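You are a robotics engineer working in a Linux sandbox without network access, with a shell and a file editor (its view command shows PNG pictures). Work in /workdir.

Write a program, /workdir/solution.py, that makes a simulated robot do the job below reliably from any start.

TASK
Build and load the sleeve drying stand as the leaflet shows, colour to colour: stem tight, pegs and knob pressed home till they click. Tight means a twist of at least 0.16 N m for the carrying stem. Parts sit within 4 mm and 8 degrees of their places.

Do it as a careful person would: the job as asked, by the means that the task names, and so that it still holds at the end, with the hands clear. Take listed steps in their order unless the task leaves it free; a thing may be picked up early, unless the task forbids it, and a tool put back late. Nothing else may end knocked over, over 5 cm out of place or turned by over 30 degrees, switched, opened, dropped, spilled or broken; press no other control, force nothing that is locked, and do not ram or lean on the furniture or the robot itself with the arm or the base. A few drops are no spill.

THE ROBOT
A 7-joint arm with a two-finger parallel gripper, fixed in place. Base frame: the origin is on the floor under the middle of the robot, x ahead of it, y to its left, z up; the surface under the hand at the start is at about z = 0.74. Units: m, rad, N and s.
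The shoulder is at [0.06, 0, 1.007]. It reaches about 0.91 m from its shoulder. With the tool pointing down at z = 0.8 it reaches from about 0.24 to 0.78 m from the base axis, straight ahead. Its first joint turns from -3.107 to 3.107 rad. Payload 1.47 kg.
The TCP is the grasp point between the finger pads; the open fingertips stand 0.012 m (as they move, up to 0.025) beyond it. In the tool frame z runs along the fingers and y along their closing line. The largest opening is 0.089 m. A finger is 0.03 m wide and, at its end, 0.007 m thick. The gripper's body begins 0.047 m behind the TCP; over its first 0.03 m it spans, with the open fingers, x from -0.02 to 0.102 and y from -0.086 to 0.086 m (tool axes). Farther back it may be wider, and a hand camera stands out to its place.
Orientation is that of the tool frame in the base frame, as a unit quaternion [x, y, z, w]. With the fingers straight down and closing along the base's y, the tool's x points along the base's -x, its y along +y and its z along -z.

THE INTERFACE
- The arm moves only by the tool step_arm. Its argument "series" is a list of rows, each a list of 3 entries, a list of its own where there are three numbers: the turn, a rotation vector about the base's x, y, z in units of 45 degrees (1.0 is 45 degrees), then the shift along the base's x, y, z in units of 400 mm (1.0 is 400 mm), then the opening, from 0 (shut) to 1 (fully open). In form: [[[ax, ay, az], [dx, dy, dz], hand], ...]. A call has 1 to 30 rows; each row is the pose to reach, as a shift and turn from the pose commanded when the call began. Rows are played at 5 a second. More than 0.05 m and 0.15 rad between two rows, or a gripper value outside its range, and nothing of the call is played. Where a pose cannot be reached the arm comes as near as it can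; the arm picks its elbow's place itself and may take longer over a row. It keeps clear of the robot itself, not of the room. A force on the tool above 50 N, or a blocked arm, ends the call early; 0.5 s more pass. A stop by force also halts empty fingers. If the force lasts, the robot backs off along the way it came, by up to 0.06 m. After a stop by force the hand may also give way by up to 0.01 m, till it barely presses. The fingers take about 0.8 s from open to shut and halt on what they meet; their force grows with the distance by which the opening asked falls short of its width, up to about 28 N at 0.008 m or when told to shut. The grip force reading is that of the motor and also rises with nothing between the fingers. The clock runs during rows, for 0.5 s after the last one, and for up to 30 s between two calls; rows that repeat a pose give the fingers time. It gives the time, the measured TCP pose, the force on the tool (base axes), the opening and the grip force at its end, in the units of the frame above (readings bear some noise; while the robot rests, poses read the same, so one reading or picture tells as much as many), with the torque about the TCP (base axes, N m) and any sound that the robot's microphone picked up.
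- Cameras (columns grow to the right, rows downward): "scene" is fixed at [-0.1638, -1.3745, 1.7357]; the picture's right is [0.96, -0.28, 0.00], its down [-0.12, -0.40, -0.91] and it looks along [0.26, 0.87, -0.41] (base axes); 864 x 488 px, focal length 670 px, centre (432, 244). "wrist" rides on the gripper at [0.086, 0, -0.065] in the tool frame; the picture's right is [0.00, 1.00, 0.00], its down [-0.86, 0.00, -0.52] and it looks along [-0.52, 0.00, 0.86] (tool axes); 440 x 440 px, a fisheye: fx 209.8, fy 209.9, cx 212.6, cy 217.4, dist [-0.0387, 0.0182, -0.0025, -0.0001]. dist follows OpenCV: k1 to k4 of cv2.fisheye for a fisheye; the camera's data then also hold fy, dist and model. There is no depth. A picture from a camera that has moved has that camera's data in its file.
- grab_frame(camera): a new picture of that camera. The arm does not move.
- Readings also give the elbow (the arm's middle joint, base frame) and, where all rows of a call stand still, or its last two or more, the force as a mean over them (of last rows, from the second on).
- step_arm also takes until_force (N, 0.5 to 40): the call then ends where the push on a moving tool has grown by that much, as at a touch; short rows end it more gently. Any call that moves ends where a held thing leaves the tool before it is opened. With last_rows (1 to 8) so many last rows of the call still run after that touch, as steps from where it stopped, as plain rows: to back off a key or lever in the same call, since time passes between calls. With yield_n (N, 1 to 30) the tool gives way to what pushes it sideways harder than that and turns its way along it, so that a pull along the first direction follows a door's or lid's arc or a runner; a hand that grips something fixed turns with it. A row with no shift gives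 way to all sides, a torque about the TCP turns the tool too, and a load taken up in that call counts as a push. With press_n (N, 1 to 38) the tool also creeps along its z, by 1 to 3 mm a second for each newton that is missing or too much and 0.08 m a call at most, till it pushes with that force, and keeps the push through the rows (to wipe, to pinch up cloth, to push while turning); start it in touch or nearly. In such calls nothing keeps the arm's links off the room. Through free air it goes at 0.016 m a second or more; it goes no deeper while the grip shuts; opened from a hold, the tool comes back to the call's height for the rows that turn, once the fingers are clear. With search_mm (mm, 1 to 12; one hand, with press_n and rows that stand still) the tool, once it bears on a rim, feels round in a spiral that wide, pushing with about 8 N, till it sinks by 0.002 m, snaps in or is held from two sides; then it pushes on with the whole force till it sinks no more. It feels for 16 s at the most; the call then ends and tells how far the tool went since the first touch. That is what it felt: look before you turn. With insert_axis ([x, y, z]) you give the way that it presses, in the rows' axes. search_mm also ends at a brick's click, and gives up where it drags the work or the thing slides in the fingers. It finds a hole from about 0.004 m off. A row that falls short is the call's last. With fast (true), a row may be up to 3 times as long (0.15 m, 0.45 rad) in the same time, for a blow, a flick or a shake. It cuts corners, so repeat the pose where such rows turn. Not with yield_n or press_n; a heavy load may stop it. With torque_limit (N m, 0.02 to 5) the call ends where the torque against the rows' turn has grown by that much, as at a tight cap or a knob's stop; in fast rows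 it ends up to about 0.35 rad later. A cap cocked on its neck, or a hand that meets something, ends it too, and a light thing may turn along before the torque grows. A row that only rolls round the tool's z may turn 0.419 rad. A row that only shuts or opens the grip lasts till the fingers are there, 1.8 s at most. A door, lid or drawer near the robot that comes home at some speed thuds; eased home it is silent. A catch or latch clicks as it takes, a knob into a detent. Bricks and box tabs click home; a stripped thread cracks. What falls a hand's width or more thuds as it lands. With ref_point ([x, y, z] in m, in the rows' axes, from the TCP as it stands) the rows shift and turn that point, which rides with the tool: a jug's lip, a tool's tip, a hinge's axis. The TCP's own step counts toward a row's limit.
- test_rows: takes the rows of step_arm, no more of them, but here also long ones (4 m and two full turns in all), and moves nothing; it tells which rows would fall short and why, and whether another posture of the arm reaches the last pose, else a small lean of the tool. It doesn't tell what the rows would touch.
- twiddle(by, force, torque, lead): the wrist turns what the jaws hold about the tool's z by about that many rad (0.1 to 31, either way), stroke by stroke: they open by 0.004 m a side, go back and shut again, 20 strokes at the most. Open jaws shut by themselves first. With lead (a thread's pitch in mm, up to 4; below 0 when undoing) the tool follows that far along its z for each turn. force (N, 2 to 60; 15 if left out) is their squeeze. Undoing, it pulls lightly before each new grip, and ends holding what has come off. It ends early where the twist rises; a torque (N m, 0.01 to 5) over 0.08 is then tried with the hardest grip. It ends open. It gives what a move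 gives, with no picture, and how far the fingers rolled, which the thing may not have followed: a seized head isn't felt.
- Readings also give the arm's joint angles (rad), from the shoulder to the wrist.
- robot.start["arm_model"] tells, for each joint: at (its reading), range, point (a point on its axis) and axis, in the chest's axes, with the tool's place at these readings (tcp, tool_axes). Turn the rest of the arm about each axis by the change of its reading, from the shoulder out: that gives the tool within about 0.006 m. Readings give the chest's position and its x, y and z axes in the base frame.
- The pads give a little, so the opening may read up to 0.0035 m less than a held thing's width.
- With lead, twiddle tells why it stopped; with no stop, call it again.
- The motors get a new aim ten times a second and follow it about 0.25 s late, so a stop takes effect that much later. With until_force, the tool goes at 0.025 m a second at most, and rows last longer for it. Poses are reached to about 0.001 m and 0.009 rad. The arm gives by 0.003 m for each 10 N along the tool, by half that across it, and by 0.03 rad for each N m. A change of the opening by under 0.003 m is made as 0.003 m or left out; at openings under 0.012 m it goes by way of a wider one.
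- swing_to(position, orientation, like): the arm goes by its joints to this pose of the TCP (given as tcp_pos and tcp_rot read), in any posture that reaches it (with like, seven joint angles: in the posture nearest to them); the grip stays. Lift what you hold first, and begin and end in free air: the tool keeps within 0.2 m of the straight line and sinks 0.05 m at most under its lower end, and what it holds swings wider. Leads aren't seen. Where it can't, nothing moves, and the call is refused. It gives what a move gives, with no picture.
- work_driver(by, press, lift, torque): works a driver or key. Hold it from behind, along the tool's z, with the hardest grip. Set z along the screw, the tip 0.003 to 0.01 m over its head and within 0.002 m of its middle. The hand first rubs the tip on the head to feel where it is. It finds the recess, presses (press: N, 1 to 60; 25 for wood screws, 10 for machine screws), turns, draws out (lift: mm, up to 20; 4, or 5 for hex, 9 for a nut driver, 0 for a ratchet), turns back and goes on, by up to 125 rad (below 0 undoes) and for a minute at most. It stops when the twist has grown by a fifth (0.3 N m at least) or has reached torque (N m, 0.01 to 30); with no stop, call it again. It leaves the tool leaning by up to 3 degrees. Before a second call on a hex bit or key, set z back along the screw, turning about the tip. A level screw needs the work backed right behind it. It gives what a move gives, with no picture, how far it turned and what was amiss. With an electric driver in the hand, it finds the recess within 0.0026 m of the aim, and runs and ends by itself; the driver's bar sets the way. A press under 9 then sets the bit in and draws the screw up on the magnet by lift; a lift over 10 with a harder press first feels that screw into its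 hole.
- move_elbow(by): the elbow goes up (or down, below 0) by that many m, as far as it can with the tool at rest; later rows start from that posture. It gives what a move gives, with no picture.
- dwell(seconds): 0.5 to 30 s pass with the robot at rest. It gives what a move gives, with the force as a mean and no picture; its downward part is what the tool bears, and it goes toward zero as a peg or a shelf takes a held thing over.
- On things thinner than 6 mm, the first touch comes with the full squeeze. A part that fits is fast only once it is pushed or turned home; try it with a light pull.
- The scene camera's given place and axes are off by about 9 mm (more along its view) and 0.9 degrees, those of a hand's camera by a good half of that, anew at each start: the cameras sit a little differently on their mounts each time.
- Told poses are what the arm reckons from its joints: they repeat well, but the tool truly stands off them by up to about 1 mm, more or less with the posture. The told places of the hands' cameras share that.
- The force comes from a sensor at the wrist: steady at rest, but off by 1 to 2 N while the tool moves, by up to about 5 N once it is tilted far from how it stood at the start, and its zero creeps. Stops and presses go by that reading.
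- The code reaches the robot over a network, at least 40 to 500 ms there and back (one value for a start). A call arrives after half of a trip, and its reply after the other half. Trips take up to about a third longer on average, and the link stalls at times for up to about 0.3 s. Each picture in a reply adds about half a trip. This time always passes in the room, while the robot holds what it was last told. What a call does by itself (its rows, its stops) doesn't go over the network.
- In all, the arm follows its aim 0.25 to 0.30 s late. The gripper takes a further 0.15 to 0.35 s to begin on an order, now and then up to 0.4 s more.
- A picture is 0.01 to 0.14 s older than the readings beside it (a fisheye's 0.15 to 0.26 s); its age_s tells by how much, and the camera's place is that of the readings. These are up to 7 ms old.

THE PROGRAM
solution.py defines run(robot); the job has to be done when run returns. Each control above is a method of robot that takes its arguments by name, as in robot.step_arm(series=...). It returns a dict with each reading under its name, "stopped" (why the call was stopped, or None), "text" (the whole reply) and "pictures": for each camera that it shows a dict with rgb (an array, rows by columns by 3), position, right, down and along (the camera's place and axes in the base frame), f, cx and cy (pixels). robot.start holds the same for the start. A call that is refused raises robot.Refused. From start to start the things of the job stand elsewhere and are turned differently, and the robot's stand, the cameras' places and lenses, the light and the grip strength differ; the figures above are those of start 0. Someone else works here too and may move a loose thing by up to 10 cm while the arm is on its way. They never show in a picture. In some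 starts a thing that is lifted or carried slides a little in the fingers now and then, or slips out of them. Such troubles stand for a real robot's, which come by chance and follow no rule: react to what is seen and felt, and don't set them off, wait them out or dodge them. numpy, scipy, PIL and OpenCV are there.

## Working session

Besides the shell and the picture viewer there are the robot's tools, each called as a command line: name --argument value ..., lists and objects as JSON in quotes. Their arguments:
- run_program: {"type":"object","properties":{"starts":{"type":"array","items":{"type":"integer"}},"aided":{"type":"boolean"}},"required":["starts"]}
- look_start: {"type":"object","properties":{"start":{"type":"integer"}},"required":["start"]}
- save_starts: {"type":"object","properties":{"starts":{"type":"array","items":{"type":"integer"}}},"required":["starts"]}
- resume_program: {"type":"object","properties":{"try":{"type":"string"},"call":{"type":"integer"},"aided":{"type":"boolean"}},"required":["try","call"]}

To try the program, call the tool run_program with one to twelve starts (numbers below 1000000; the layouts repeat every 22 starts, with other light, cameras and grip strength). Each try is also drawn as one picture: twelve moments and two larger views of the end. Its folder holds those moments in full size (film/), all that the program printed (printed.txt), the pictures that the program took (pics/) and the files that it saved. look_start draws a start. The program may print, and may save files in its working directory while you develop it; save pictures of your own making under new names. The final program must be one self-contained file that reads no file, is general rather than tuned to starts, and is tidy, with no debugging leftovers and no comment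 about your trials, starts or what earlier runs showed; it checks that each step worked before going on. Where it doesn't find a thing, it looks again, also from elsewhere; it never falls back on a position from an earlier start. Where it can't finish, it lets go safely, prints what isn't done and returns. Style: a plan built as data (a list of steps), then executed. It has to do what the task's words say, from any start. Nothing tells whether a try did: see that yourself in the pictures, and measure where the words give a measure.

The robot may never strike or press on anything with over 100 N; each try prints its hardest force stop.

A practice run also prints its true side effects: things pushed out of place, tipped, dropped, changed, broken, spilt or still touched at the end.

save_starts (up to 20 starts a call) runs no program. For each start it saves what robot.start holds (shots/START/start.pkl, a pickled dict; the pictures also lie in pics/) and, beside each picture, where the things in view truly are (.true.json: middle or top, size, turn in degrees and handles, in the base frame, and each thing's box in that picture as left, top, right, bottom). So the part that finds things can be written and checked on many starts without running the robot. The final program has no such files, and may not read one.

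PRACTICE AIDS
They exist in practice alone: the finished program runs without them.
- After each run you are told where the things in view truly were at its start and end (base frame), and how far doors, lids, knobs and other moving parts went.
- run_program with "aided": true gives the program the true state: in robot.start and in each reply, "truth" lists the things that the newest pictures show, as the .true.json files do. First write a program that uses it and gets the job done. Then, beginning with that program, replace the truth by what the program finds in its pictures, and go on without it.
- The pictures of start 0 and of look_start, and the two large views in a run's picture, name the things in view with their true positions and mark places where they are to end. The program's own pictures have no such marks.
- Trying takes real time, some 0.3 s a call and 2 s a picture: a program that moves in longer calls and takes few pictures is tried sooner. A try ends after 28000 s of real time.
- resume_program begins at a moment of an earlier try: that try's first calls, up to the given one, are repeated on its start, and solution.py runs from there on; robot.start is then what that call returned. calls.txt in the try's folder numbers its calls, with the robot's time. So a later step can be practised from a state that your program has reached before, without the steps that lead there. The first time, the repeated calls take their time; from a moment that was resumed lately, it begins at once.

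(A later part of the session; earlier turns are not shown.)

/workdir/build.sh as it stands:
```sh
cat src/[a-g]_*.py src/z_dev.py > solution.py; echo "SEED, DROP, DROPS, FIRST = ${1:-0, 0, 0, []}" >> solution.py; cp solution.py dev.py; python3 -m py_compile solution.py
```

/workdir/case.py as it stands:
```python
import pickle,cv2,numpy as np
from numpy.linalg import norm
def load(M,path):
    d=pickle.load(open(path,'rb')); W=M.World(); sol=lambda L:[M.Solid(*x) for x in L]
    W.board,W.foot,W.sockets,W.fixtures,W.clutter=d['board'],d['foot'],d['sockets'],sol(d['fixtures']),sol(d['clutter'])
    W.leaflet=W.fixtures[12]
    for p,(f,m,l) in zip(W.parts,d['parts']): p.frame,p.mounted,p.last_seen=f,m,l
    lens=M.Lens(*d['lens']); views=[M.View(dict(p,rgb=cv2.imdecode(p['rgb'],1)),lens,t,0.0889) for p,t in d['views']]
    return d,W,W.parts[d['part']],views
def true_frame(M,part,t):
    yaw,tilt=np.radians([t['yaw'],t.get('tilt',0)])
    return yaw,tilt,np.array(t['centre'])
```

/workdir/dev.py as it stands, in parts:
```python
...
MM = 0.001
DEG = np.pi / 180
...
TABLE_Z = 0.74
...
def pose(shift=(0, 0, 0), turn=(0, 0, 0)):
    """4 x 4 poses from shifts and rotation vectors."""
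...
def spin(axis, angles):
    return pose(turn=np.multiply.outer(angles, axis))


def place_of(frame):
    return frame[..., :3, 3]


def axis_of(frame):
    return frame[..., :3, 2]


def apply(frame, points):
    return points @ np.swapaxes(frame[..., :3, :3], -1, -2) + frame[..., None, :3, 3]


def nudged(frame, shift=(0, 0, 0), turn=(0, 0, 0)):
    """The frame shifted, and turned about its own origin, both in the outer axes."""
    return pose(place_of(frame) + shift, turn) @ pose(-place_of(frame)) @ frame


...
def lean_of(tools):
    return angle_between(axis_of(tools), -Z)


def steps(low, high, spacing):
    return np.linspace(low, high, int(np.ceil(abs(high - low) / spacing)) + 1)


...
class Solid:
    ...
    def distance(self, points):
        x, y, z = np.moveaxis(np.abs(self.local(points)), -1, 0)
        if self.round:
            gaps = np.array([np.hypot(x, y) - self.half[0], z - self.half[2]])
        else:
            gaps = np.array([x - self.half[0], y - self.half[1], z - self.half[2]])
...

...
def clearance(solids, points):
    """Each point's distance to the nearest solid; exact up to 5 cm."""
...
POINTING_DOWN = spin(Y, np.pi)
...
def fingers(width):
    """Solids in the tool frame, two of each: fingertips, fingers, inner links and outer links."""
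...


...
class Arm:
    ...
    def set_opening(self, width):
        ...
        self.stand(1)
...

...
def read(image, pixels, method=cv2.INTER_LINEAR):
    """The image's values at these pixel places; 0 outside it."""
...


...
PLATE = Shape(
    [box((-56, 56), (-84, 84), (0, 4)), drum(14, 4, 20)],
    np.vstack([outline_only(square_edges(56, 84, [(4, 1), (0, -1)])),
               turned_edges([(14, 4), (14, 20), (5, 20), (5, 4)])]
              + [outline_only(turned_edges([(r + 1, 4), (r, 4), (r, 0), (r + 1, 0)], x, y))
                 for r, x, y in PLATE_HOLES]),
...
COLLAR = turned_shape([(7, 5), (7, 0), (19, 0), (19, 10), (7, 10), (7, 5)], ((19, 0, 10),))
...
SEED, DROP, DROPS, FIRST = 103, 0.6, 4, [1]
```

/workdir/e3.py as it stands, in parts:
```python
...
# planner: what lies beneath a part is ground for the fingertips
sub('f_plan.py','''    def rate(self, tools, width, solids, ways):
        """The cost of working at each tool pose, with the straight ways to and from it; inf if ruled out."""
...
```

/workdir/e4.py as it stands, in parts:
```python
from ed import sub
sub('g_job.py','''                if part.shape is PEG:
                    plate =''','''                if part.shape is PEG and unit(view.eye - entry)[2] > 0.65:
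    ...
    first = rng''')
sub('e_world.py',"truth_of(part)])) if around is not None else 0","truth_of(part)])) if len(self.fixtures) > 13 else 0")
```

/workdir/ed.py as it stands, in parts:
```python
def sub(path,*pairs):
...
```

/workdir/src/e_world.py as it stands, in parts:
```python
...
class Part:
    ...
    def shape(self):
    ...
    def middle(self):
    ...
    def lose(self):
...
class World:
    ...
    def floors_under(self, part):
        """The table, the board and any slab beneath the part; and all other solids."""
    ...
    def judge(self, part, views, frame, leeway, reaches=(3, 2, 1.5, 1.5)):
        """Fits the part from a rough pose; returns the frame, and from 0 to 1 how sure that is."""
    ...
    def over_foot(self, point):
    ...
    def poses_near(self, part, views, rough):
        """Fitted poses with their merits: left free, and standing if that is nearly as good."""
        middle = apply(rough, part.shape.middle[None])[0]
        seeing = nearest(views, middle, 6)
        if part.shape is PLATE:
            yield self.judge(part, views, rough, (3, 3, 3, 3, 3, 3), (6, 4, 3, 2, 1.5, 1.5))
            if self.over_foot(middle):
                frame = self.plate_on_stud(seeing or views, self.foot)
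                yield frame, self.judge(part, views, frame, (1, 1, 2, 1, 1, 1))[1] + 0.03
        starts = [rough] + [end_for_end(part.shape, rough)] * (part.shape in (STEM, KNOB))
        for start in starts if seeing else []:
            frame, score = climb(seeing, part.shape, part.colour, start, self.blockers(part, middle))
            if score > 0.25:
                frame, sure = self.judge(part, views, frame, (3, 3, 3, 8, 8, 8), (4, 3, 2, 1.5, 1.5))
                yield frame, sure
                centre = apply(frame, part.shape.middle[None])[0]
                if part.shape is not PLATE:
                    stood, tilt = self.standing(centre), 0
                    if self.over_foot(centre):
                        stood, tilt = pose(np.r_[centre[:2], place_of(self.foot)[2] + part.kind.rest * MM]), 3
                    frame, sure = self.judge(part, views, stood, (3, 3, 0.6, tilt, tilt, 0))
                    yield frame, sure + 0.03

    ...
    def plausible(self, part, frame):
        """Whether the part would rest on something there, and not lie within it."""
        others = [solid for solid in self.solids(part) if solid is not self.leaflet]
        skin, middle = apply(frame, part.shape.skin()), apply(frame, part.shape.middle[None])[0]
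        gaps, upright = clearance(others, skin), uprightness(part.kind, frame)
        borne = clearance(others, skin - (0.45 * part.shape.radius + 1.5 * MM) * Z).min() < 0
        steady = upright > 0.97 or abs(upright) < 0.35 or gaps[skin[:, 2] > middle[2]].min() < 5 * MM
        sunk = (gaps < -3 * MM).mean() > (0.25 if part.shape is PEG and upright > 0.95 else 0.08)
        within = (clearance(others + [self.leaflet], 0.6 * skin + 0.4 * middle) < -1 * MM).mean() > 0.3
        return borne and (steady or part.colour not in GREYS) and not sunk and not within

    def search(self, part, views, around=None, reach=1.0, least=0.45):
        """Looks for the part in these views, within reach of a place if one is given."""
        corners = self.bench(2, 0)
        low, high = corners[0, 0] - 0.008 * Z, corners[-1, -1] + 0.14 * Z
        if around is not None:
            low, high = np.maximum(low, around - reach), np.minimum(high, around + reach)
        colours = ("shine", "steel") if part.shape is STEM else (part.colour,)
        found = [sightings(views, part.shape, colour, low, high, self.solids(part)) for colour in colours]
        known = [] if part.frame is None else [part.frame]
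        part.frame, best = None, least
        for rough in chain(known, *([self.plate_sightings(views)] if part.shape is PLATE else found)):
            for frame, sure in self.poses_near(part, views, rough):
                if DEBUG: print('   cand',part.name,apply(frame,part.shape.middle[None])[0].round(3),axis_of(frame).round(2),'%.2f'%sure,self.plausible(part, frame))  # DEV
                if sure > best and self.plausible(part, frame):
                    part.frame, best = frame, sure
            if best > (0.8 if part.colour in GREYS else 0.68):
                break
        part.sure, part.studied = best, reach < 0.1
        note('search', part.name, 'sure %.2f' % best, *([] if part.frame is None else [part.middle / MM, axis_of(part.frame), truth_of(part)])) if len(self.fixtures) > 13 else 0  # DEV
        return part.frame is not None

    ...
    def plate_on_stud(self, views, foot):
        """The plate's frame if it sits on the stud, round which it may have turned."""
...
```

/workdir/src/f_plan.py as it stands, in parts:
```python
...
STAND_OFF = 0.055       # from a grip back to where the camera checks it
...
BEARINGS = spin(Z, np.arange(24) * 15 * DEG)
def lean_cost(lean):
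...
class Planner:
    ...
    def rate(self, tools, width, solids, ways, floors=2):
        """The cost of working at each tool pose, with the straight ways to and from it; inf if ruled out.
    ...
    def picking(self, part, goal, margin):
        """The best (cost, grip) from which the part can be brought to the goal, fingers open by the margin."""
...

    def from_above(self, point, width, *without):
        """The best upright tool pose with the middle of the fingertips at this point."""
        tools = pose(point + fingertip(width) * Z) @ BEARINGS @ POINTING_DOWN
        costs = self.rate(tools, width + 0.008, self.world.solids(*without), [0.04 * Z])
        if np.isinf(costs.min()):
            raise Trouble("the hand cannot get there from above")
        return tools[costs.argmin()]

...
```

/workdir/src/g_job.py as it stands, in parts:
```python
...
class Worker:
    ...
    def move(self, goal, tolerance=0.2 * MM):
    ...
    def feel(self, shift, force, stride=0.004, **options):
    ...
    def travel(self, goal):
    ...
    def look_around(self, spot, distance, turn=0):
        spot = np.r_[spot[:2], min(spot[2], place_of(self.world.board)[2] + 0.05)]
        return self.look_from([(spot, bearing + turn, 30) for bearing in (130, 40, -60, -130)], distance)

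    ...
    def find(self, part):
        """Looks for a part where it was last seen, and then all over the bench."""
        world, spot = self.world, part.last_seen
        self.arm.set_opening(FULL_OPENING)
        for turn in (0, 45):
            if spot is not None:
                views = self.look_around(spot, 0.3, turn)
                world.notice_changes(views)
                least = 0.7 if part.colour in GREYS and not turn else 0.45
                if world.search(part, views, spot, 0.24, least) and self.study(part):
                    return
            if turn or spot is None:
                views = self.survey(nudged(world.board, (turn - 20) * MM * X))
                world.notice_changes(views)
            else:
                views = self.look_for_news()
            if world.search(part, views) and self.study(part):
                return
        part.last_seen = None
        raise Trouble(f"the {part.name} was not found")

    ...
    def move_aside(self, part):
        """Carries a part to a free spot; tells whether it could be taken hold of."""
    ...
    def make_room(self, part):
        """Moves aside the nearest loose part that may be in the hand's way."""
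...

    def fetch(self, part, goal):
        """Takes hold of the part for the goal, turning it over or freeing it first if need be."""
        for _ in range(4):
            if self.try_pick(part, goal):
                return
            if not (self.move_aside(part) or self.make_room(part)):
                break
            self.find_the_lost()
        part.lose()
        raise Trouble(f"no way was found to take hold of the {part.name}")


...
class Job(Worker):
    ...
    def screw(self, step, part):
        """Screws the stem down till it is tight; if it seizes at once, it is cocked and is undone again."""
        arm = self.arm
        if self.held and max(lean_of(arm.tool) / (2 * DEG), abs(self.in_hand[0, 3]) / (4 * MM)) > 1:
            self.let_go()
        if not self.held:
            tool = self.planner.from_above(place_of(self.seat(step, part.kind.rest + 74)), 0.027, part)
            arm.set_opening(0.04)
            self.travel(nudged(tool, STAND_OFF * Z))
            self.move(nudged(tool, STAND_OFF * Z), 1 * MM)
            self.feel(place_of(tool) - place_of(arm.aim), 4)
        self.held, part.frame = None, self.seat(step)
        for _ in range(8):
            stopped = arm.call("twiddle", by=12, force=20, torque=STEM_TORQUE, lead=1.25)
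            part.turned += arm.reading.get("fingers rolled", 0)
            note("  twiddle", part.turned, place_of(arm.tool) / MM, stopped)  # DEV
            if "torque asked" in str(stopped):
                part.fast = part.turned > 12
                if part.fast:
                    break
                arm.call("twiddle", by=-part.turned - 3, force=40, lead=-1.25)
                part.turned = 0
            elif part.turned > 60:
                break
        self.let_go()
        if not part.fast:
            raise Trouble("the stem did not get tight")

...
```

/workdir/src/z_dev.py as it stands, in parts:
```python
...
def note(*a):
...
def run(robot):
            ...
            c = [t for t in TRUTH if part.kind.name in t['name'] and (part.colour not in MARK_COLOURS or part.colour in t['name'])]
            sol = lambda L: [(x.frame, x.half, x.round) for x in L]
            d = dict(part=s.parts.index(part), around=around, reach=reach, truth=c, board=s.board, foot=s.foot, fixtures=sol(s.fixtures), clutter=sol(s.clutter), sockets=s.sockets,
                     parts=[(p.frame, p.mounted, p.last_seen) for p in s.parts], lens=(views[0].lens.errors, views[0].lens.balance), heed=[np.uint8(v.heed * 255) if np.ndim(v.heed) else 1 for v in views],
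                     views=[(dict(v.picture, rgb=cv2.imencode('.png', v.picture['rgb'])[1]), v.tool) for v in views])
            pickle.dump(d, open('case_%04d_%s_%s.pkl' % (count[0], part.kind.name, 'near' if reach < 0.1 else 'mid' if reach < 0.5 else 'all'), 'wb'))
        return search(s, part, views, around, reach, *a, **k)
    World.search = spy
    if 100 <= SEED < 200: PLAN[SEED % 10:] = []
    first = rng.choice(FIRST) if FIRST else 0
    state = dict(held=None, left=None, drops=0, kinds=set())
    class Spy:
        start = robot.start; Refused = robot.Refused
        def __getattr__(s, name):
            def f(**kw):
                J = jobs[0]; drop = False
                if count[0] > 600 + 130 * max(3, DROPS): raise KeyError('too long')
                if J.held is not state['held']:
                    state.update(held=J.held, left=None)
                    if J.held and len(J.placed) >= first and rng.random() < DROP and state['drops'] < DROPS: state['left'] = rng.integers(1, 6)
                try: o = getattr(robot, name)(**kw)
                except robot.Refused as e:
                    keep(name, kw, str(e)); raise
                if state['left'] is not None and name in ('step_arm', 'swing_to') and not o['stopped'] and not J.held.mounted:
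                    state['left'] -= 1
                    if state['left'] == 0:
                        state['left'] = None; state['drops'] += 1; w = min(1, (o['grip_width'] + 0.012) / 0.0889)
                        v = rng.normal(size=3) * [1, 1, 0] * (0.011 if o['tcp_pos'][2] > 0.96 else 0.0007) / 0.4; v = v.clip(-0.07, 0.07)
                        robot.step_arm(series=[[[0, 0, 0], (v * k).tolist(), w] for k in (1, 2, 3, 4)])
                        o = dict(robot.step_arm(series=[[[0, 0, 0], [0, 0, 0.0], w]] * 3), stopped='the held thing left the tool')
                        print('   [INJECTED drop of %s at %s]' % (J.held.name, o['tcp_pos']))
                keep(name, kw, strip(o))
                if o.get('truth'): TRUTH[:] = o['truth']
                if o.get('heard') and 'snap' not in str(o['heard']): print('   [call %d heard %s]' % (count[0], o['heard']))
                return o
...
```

View /workdir/v/a.png

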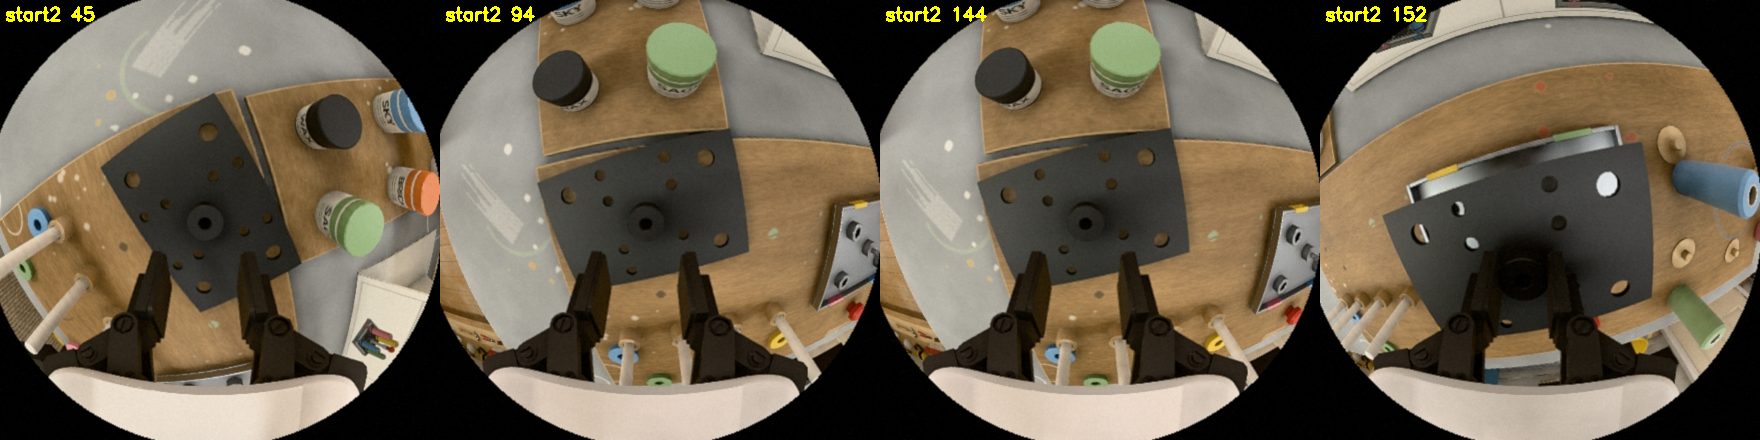

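```bash
cd /workdir; cat > e5.py <<'E'
from ed import sub
sub('e_world.py','corners[-1, -1] + 0.14 * Z','corners[-1, -1] + 0.18 * Z')
sub('e_world.py','''        steady = upright > 0.97 or abs(upright) < 0.35 or gaps[skin[:, 2] > middle[2]].min() < 5 * MM
''','''        propped = gaps[skin[:, 2] > middle[2]].min() < 5 * MM or (self.over_foot(middle) and upright > 0.8)
        steady = propped or upright > 0.97 or abs(upright) < 0.35
''')
sub('e_world.py','''        if part.shape is PLATE:
            yield self.judge(part, views, rough, (3, 3, 3, 3, 3, 3), (6, 4, 3, 2, 1.5, 1.5))
            if self.over_foot(middle):
                frame = self.plate_on_stud(seeing or views, self.foot)
                yield frame, self.judge(part, views, frame, (1, 1, 2, 1, 1, 1))[1] + 0.03
''','''        yield self.judge(part, views, rough, (3, 3, 3, 3, 3, 3), (6, 4, 3, 2, 1.5, 1.5))
        if part.shape is PLATE and self.over_foot(middle):
            frame = self.plate_on_stud(seeing or views, self.foot)
            yield frame, self.judge(part, views, frame, (1, 1, 2, 1, 1, 1))[1] + 0.03
''')
sub('g_job.py','''        spot = np.r_[spot[:2], min(spot[2], place_of(self.world.board)[2] + 0.05)]
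''','')
sub('g_job.py','''                views = self.look_around(spot, 0.3, turn)
''','''                views = self.look_around(np.r_[spot[:2], TABLE_Z + 0.06], 0.3, turn)
''')
sub('g_job.py','''            elif part.turned > 60:''','''            elif part.turned > 60 or "hold nothing" in str(stopped):''')
sub('f_plan.py','''    def from_above(self''','''    def drags(self, part, goal):
        """Level shifts that would draw a hemmed-in part into the open, the most useful first."""
        frame, (floors, things) = part.frame, self.world.floors_under(part)
        shifts = np.vstack([length * BEARINGS[::2, :3, 0] for length in (0.015, 0.03, 0.05)])
        skin, ends = apply(frame, part.shape.skin(0.008)), part.middle + shifts
        gaps = np.array([clearance(things, skin + share * shifts[:, None]).min(1) for share in steps(0, 1, 0.2)])
        free = (gaps.min(0) > np.minimum(gaps[0], 0) - 1 * MM) & (floors[-1].distance(ends) < floors[-1].distance(part.middle) + 1 * MM)
        shifts, room = shifts[free], gaps[-1][free] + 0.2 * norm(shifts[free], axis=1)
        shifts, costs = shifts[np.argsort(-room)[:8]], []
        for shift in shifts:
            part.frame = nudged(frame, shift)
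            costs.append(self.picking(part, goal, 3.5 * MM)[0])
        part.frame = frame
        return shifts[np.argsort(costs, kind="stable")]

    def fingertip_on(self, part, shift):
        """A tool pose with the shut fingertips on top of the part, to drag it by the shift; None if there is none.

        A collar is hooked by a corner in its hole.
        """
        floors, things = self.world.floors_under(part)
        rolls = spin(Z, (np.arange(4) * 90 + 45 * (part.shape is COLLAR)) * DEG)
        tools = BEARINGS[::2, None, None] @ spin(Y, steps(15, 75, 15) * DEG)[:, None] @ POINTING_DOWN @ rolls
        tools = tools.reshape(-1, 4, 4)
        tips = apply(tools, np.vstack([finger.skin(1) for finger in fingers(0)[:4]]))
        lowest = tips[..., 2:] < tips[..., 2:].min(1, keepdims=True) + 0.1 * MM
        skin = apply(part.frame, part.shape.skin(0.003))
        crest = skin[skin[:, 2] > skin[:, 2].max() - 1 * MM]
        touches = [crest.mean(0)] + [] if part.shape is COLLAR else crest[np.argsort(crest @ shift)[[len(crest) // 2, -len(crest) // 7]]]
        tools = np.vstack([pose(touch - (tips * lowest).sum(1) / lowest.sum(1)) @ tools for touch in touches])
        ways = [-STAND_OFF * axis_of(tools), shift, shift - STAND_OFF * axis_of(tools)]
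        costs = self.rate(tools, 0, floors + things, ways, len(floors)) + 0.3 * lean_cost(lean_of(tools))
        return tools[costs.argmin()] if np.isfinite(costs.min()) else None

    def from_above(self''')
sub('g_job.py','''    def fetch(self''','''    def drag_out(self, part, goal):
        """Draws a hemmed-in part into the open with the fingertips; tells whether there was a way to."""
        arm = self.arm
        for shift in self.planner.drags(part, goal):
            tool = self.planner.fingertip_on(part, shift)
            if tool is not None:
                note("drag", part.name, shift / MM, lean_of(tool) / DEG)  # DEV
                arm.set_opening(0)
                self.travel(nudged(tool, 6 * MM * Z) @ pose(-STAND_OFF * Z))
                try:
                    if not self.feel(STAND_OFF * axis_of(tool), 4) and self.feel(-0.016 * Z, 3, 0.0015):
                        note("  on it", (place_of(arm.tool) - place_of(tool)) / MM, arm.reading["contact_force"])  # DEV
                        self.feel(shift, 10, 0.003)
                        note("  dragged", (place_of(arm.tool) - place_of(tool)) / MM, arm.reading["contact_force"])  # DEV
                        self.move(nudged(arm.aim, 0.01 * Z))
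                finally:
                    part.lose()
                    self.move(arm.aim @ pose(-STAND_OFF * Z))
                return True
        return False

    def fetch(self''')
sub('g_job.py','''self.move_aside(part) or self.make_room(part))''','''self.move_aside(part) or self.make_room(part) or self.drag_out(part, goal))''')
sub('z_dev.py','''state['left'] = rng.integers(1, 6)''','''state['left'] = 3 if SEED >= 200 else rng.integers(1, 6)''')
sub('z_dev.py','''                        robot.step_arm(series=[[[0, 0, 0], (v * k)''','''                        if SEED >= 200:
                            to = apply(J.world.foot, np.array([[rng.uniform(-.04, .04), rng.choice([-1, 1]) * rng.uniform(.0, .07), 0]]))[0]
                            v = np.r_[(to - place_of(J.held_frame))[:2], 0] / 0.4
                            robot.step_arm(series=[[[0, 0, 0], (v * max(0, k - 2) / 6 + [0, 0, min(k, 2) * 0.03]).tolist(), 0] for k in range(1, 9)]); v = 0 * v
                        robot.step_arm(series=[[[0, 0, 0], (v * k)''')
sub('z_dev.py','if 100 <= SEED < 200:','if 100 <= SEED:')
E
python3 e5.py; sh build.sh
python3 - <<'E'
import re
s=open('/workdir/case.py').read()
s=s.replace("    return d,W,","    for v,h in zip(views,d.get('heed',[])): v.heed=h if np.ndim(h)==0 else np.float32(h)/255\n    return d,W,")
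open('/workdir/case.py','w').write(s)
E
for r in runs/022_start*; do for c in $r/case_*; do cp $c cases/$(basename $r | sed 's/_start/s/')_$(basename $c | sed 's/case_//'); done; done; ls cases/022* | wc -l
export OMP_NUM_THREADS=1; (python3 t_find.py cases/022s17_0{153,192,204,419,458}* cases/022s10_0{236,275,287,299}* > v/c1.txt 2>&1 & python3 t_find.py cases/022s11_0{135,174}* cases/022s14_0{133,145,222}* cases/022s9_0* cases/022s7_01* cases/022s4_01[0-5]* > v/c2.txt 2>&1; wait); cat v/c1.txt v/c2.txt
```

```text
119
BAD 022s17_0153_stem_mid in 0.55 [169, 139, 55] tilt 3/0 6s
ok  022s17_0192_stem_all in 0.76 [0, 0, 0] tilt 0/0 12s
BAD 022s17_0204_stem_near in 0.66 [0, 0, 21] tilt 0/0 7s
ok  022s17_0419_knob_mid in 0.68 [0, 0, 0] tilt 0/0 1s
ok  022s17_0458_knob_all in 0.78 [0, 0, 0] tilt 2/0 1s
BAD 022s10_0236_stem_mid in 0.45 None tilt 0/25 5s
BAD 022s10_0275_stem_all in 0.58 [1, 13, -5] tilt 11/25 12s
BAD 022s10_0287_stem_near in 0.55 [2, 5, -3] tilt 17/25 7s
BAD 022s10_0299_stem_mid in 0.45 None tilt 0/25 6s
ok  022s11_0135_knob_mid in 0.73 [1, 0, 1] tilt 0/0 1s
ok  022s11_0174_knob_all in 0.75 [0, 1, 0] tilt 2/0 1s
ok  022s14_0133_knob_mid in 0.58 [0, 1, 0] tilt 62/64 1s
ok  022s14_0145_knob_near in 0.58 [0, 1, 0] tilt 63/64 1s
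ok  022s14_0222_knob_mid in 0.65 [0, 2, 0] tilt 0/0 1s
ok  022s9_0126_knob_mid in 0.87 [0, 0, -1] tilt 178/180 1s
ok  022s9_0138_knob_near in 0.77 [0, 0, 0] tilt 179/180 0s
BAD 022s9_0169_knob_mid in 0.48 [0, -2, 4] tilt 0/90 1s
BAD 022s9_0181_knob_near in 0.50 None tilt 0/90 1s
BAD 022s9_0220_knob_all in 0.51 [0, -2, 4] tilt 0/90 2s
ok  022s9_0232_knob_near in 0.55 [0, -1, 0] tilt 89/90 1s
ok  022s7_0122_knob_mid in 0.74 [1, 0, -1] tilt 0/0 0s
ok  022s7_0134_knob_near in 0.68 [1, 0, -1] tilt 0/0 0s
BAD 022s7_0171_knob_mid in 0.76 [1, 0, 9] tilt 5/180 0s
ok  022s7_0183_knob_near in 0.69 [1, 0, 0] tilt 179/180 1s
BAD 022s4_0104_stem_mid in 0.60 [-3, 2, -5] tilt 81/94 6s
BAD 022s4_0143_stem_all in 0.66 [-3, 1, -6] tilt 96/94 11s
ok  022s4_0155_stem_near in 0.72 [0, 0, 0] tilt 94/94 6s
```

```bash
cd /workdir; ls; wc -l src/*.py; cat build.sh; ls runs | tail -30
```

```text
__pycache__
build.sh
cal.pkl
case.py
cases
data.py
det.sh
dev.py
e1.py
e2.py
e3.py
e4.py
e5.py
ed.py
ev.sh
mont.py
nt.sh
old
pics
pr.sh
replay.py
runs
shots
show.py
solution.py
src
start0
t1.py
t2.py
t3.py
t4.py
t5.py
t_cal.py
t_calls.py
t_case.py
t_col.py
t_dbg.py
t_det.py
t_find.py
t_leaf.py
t_mem.py
t_mem2.py
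t_pick.py
t_plan.py
t_rand.py
t_stem.py
t_stem2.py
t_v.py
truth.py
v
   168 src/a_geometry.py
   165 src/b_arm.py
   213 src/c_camera.py
   294 src/d_shapes.py
   329 src/e_world.py
   221 src/f_plan.py
   609 src/g_job.py
    58 src/x_carry.py
    24 src/x_probe.py
    20 src/x_survey.py
    88 src/z_dev.py
  2189 total
cat src/[a-g]_*.py src/z_dev.py > solution.py; echo "SEED, DROP, DROPS, FIRST = ${1:-0, 0, 0, []}" >> solution.py; cp solution.py dev.py; python3 -m py_compile solution.py
020_start12
020_start14
020_start15
020_start16
020_start17
020_start19
020_start4
020_start6
020_start7
020_start9
021_start0
021_start11
021_start13
021_start18
021_start2
021_start20
021_start21
021_start3
021_start5
021_start8
022_start10
022_start11
022_start13
022_start14
022_start15
022_start17
022_start2
022_start4
022_start7
022_start9
```

```bash
cd /workdir; cat src/a_geometry.py src/b_arm.py
```

```text
"""Builds and loads the sleeve drying stand.

The wrist camera surveys the work board and calibrates itself on the wood grain. Shape models
of the parts are fitted to its pictures. The leaflet's steps are listed as data and then
executed: each part is looked at again, picked with a collision-checked grip, measured in the
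fingers, put on its seat, fastened and checked.
"""
from copy import copy
from dataclasses import dataclass, field
from functools import lru_cache
from itertools import chain, compress, permutations, product

import cv2
import numpy as np
from numpy.linalg import inv, norm
from scipy.ndimage import map_coordinates
from scipy.optimize import least_squares
from scipy.spatial.transform import Rotation

MM = 0.001
DEG = np.pi / 180
X, Y, Z = np.eye(3)
TABLE_Z = 0.74
DEBUG = False  # DEV


class Trouble(Exception):
    """An attempt did not work; the message tells why."""


class Refusal(Trouble):
    """The robot refused a call and did not move."""


# ------------------------------------------------------------------------------- geometry

def unit(v):
    return v / (norm(v, axis=-1, keepdims=True) + 1e-12)


def pose(shift=(0, 0, 0), turn=(0, 0, 0)):
    """4 x 4 poses from shifts and rotation vectors."""
    shift, turn = np.broadcast_arrays(np.asarray(shift, float), np.asarray(turn, float))
    out = np.zeros(shift.shape[:-1] + (4, 4))
    matrices = Rotation.from_rotvec(turn.reshape(-1, 3).copy()).as_matrix()
    out[..., :3, :3] = matrices.reshape(shift.shape + (3,))
    out[..., :3, 3] = shift
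    out[..., 3, 3] = 1
    return out


def spin(axis, angles):
    return pose(turn=np.multiply.outer(angles, axis))


def place_of(frame):
    return frame[..., :3, 3]


def axis_of(frame):
    return frame[..., :3, 2]


def apply(frame, points):
    return points @ np.swapaxes(frame[..., :3, :3], -1, -2) + frame[..., None, :3, 3]


def nudged(frame, shift=(0, 0, 0), turn=(0, 0, 0)):
    """The frame shifted, and turned about its own origin, both in the outer axes."""
    return pose(place_of(frame) + shift, turn) @ pose(-place_of(frame)) @ frame


def turn_between(start, end):
    return Rotation.from_matrix(end[..., :3, :3] @ np.swapaxes(start[..., :3, :3], -1, -2)).as_rotvec()


def angle_between(a, b):
    return np.arccos(np.clip((unit(a) * unit(b)).sum(-1), -1, 1))


def lean_of(tools):
    return angle_between(axis_of(tools), -Z)


def steps(low, high, spacing):
    return np.linspace(low, high, int(np.ceil(abs(high - low) / spacing)) + 1)


def batches(rows, size):
    return np.array_split(rows, len(rows) // size + 1)


def grid(*axes):
    return np.stack(np.meshgrid(*axes, indexing="ij"), -1)


def circle(count):
    angles = np.arange(count) * 2 * np.pi / count
    return np.c_[np.cos(angles), np.sin(angles), np.zeros(count)]


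@dataclass
class Solid:
    """A box, or a cylinder round its z axis, given by its middle and half sizes."""
    frame: np.ndarray
    half: np.ndarray
    round: bool = False

    def at(self, frame):
        return Solid(frame @ self.frame, self.half, self.round)

    def local(self, points):
        return (points - place_of(self.frame)) @ self.frame[:3, :3]

    def distance(self, points):
        x, y, z = np.moveaxis(np.abs(self.local(points)), -1, 0)
        if self.round:
            gaps = np.array([np.hypot(x, y) - self.half[0], z - self.half[2]])
        else:
            gaps = np.array([x - self.half[0], y - self.half[1], z - self.half[2]])
        return np.sqrt((np.maximum(gaps, 0) ** 2).sum(0)) + np.minimum(gaps.max(0), 0)

    def hides(self, eye, points, grow):
        """Which sight lines from the eye to the points cross the solid, grown by so much."""
        start, half = self.local(eye), self.half + grow
        ray = self.local(points) - start + 1e-12
        ends = np.array([(-half - start) / ray, (half - start) / ray])
        enter, leave = ends.min(0), ends.max(0)
        if self.round:
            a, b = (ray[..., :2] ** 2).sum(-1), ray[..., :2] @ start[:2]
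            root = np.sqrt(np.maximum(b * b - a * (start[:2] @ start[:2] - half[0] ** 2), 0))
            enter[..., :2], leave[..., :2] = ((-b - root) / a)[..., None], ((root - b) / a)[..., None]
        return np.maximum(enter.max(-1), 0) < np.minimum(leave.min(-1), 1)

    def skin(self, spacing):
        """Points spread over the surface."""
        cells = grid(*(steps(-1, 1, spacing / (half + 1e-9)) for half in self.half)).reshape(-1, 3)
        cells = cells[np.abs(cells).max(1) > 0.999]
        if self.round:
            cells[:, :2] = unit(cells[:, :2]) * np.abs(cells[:, :2]).max(1, keepdims=True)
        return apply(self.frame, cells * self.half)


def box(x, y, z):
    """A box from its spans in mm."""
    low, high = np.sort([x, y, z]).T * MM
    return Solid(pose((low + high) / 2), (high - low) / 2)


def drum(radius, low, high, x=0, y=0):
    """An upright cylinder from measures in mm."""
    solid = box((x - radius, x + radius), (y - radius, y + radius), (low, high))
    solid.round = True
    return solid


def clearance(solids, points):
    """Each point's distance to the nearest solid; exact up to 5 cm."""
    flat = points.reshape(-1, 3)
    low, high = flat.min(0, initial=9) - 0.05, flat.max(0, initial=-9) + 0.05
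    nearest = np.full(points.shape[:-1], 0.05)
    for solid in solids:
        reach = np.abs(solid.frame[:3, :3]) @ solid.half
        if (place_of(solid.frame) + reach > low).all() and (place_of(solid.frame) - reach < high).all():
            nearest = np.minimum(nearest, solid.distance(points))
    return nearest


# ------------------------------------------------------------------------------- the robot

FULL_OPENING = 0.0889
POINTING_DOWN = spin(Y, np.pi)
GAZE = np.array([-np.sin(20 * DEG), 0, np.cos(20 * DEG)])    # middle of the wrist camera's free view
EYE = np.array([0.086, 0, -0.065])
HAND_BODY = [box((-23, 25), (-52, 52), (-80, -46)), box((-37, 37), (-52, 52), (-150, -80)),
             box((-55, -33), (-25, 25), (-115, -77))]
CAMERA_BODY = [box((80, 110), (-15, 15), (-93, -61)), box((37, 95), (-7, 7), (-125, -85))]


def fingertip(width):
    """How far the fingertips stand beyond the TCP; they swing on 55 mm links."""
    return np.sqrt(0.055 ** 2 - (width / 2 - 0.009) ** 2) - 0.03004


def fingers(width):
    """Solids in the tool frame, two of each: fingertips, fingers, inner links and outer links."""
    y, z = width / 2 / MM, fingertip(width) / MM
    shapes = [(15, (y, y + 8), (z - 6, z)), (15, (y, y + 14), (z - 43, z - 6)),
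              (17, (y + 4, y + 24), (-70, z - 43)), (11, (y + 24, 55 + 0.72 * y), (-75, z - 53))]
    return [box((-x, x), np.multiply(span, side), length) for x, span, length in shapes for side in (1, -1)]


@lru_cache
def hand_skin(width):
    """Points on the hand, each with the gap that it should keep."""
    solids = fingers(width) + HAND_BODY + CAMERA_BODY
    spacing = [7, 7, 9, 9] + [14] * (len(solids) - 4)
    gaps = [0, 0, 0, 0, 2, 2, 2, 2, 2, 4] + [7] * (len(solids) - 10)
    clouds = [solid.skin(s * MM) for solid, s in zip(solids, spacing)]
    return np.vstack(clouds), np.repeat(gaps, [len(cloud) for cloud in clouds]) * MM


class Kinematics:
    def __init__(self, start):
        model, chest = start["arm_model"], np.array(start["chest position"])
        self.zero = np.array(model["at"])
        self.low, self.high = np.array(model["range"]).T + [[0.2], [-0.2]]
        self.points = np.array(model["point"]) + chest
        self.axes = unit(np.array(model["axis"]))
        self.tool = pose(np.array(model["tcp"]) + chest,
                         Rotation.from_matrix(np.transpose(model["tool_axes"])).as_rotvec())
        self.shoulder = self.points[0]

    def forward(self, joints):
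        """Tool poses, and each joint's place and axis, for rows of joint angles."""
        frame, places, axes = np.tile(np.eye(4), (len(joints), 1, 1)), [], []
        for point, axis, angles in zip(self.points, self.axes, (joints - self.zero).T):
            places.append(frame[:, :3, :3] @ point + place_of(frame))
            axes.append(frame[:, :3, :3] @ axis)
            frame = frame @ pose(point, np.outer(angles, axis)) @ pose(-point)
        return frame @ self.tool, np.stack(places, 1), np.stack(axes, 1)

    def solve(self, tools, joints=None):
        """Joint angles for tool poses, elbow up unless started elsewhere, and which are reached."""
        if joints is None:
            wrist = place_of(tools) - 0.25 * axis_of(tools) - self.shoulder
            joints = np.tile([0, 0.2, 0, 1.7, 0, 1.2, 0], (len(tools), 1))
            joints[:, 0] = np.arctan2(wrist[:, 1], wrist[:, 0])
            rest = inv(self.forward(joints)[0]) @ tools
            joints[:, 6] = np.arctan2(rest[:, 1, 0] - rest[:, 0, 1], rest[:, 0, 0] + rest[:, 1, 1])
        for _ in range(30):
            now, places, axes = self.forward(joints)
            error = np.hstack([place_of(tools) - place_of(now), 0.3 * turn_between(now, tools)])
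            if np.abs(error).max() < 0.1 * MM:
                break
            rates = np.concatenate([np.cross(axes, place_of(now)[:, None] - places), 0.3 * axes], 2)
            damped = np.swapaxes(rates, 1, 2) @ rates + 1e-4 * np.eye(6)
            change = (rates @ np.linalg.solve(damped, error[..., None]))[..., 0]
            change /= np.maximum(1, np.abs(change).max(1, keepdims=True) / 0.3)
            joints = np.clip(joints + change, self.low, self.high)
        return joints, (norm(error, axis=1) < 0.5 * MM) & (joints[:, 3] > 0.45)

    def arm_clearance(self, solids, joints):
        """Gap between the solids and the wrist and forearm."""
        tools, places, _ = self.forward(joints)
        flange = place_of(tools) - 0.19 * axis_of(tools)
        shares = np.linspace(0, 1, 6)[:, None, None]
        line = [a + shares * (b - a) for a, b in ((flange, places[:, 5]), (places[:, 5], places[:, 3]))]
        grown = [Solid(s.frame, s.half + 0.06, s.round) for s in solids]
        return clearance(grown, np.vstack(line)).min(0)


class Arm:
    """Moves the robot and keeps its newest readings."""

    def __init__(self, robot):
        self.robot = robot
        self.kinematics = Kinematics(robot.start)
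        self.reading = robot.start
        self.aim = self.tool    # the pose last commanded; rows count from it
        self.opening = 1.0
        self.clicked = False

    @property
    def tool(self):
        return pose(self.reading["tcp_pos"], Rotation.from_quat(self.reading["tcp_rot"]).as_rotvec())

    @property
    def joints(self):
        return np.array(self.reading["joint angles"])

    @property
    def width(self):
        return max(self.reading["grip_width"], 0)

    def expect(self, aim):
        near = norm(place_of(aim) - place_of(self.tool)) < 2.5 * MM and norm(turn_between(aim, self.tool)) < 1.5 * DEG
        self.aim = aim if near else self.tool

    def call(self, control, aim=None, **arguments):
        """Calls a control that ends at the aim, if that is known; returns why it stopped, or None."""
        try:
            self.reading = getattr(self.robot, control)(**arguments)
        except self.robot.Refused as refusal:
            raise Refusal(f"{control} was refused: {refusal}") from None
        self.clicked |= any(word in str(self.reading.get("heard")) for word in ("snap", "click"))
        self.expect(self.tool if aim is None or self.reading["stopped"] else aim)
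        return self.reading["stopped"]

    def play(self, turns, shifts, **options):
        series = [[(turn / (45 * DEG)).tolist(), (shift / 0.4).tolist(), self.opening]
                  for turn, shift in zip(turns, shifts)]
        return self.call("step_arm", nudged(self.aim, shifts[-1], turns[-1]), series=series, **options)

    def move(self, goal, stride=0.03):
        """A straight move, eased at both ends."""
        shift, turn = place_of(goal) - place_of(self.aim), turn_between(self.aim, goal)
        count = int(min(30, max(norm(shift) / stride, norm(turn) / 0.09) + 2))
        shares = (1 - np.cos(np.linspace(0, np.pi, count + 1)[1:, None])) / 2
        return self.play(shares * turn, shares * shift)

    def feel(self, shift, force, stride=0.004, **options):
        """Goes slowly by the shift; tells whether a push of that force ended it."""
        count = int(min(30, norm(shift) / stride + 1))
        start, shares = self.aim, np.linspace(0, 1, count + 1)[1:, None]
        stopped = self.play(np.zeros((count, 3)), shares * shift, until_force=force, **options)
        if "row's line" in str(stopped):
            self.expect(nudged(start, unit(shift) * (unit(shift) @ (place_of(self.tool) - place_of(start)))))
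        return bool(stopped)

    def stand(self, rows, **options):
        return self.play(np.zeros((rows, 3)), np.zeros((rows, 3)), **options)

    def set_opening(self, width):
        self.opening = float(np.clip(width / FULL_OPENING, 0, 1))
        self.stand(1)
        self.stand(2)

    def swing(self, goal, joints):
        return self.call("swing_to", goal, position=place_of(goal).tolist(), like=joints.tolist(),
                         orientation=Rotation.from_matrix(goal[:3, :3]).as_quat().tolist())

    def picture(self):
        self.call("dwell", self.aim, seconds=0.5)
        return self.robot.grab_frame(camera="wrist")["pictures"]["wrist"]


def viewpoints(target, bearing, slant, distance):
    """Tool poses from which the camera sees the target, from that bearing and slant."""
    turned = spin(Z, bearing - np.pi) @ spin(Y, 20 * DEG - slant) @ POINTING_DOWN
    return pose(target) @ turned @ pose(-EYE - np.multiply.outer(distance, GAZE))
```

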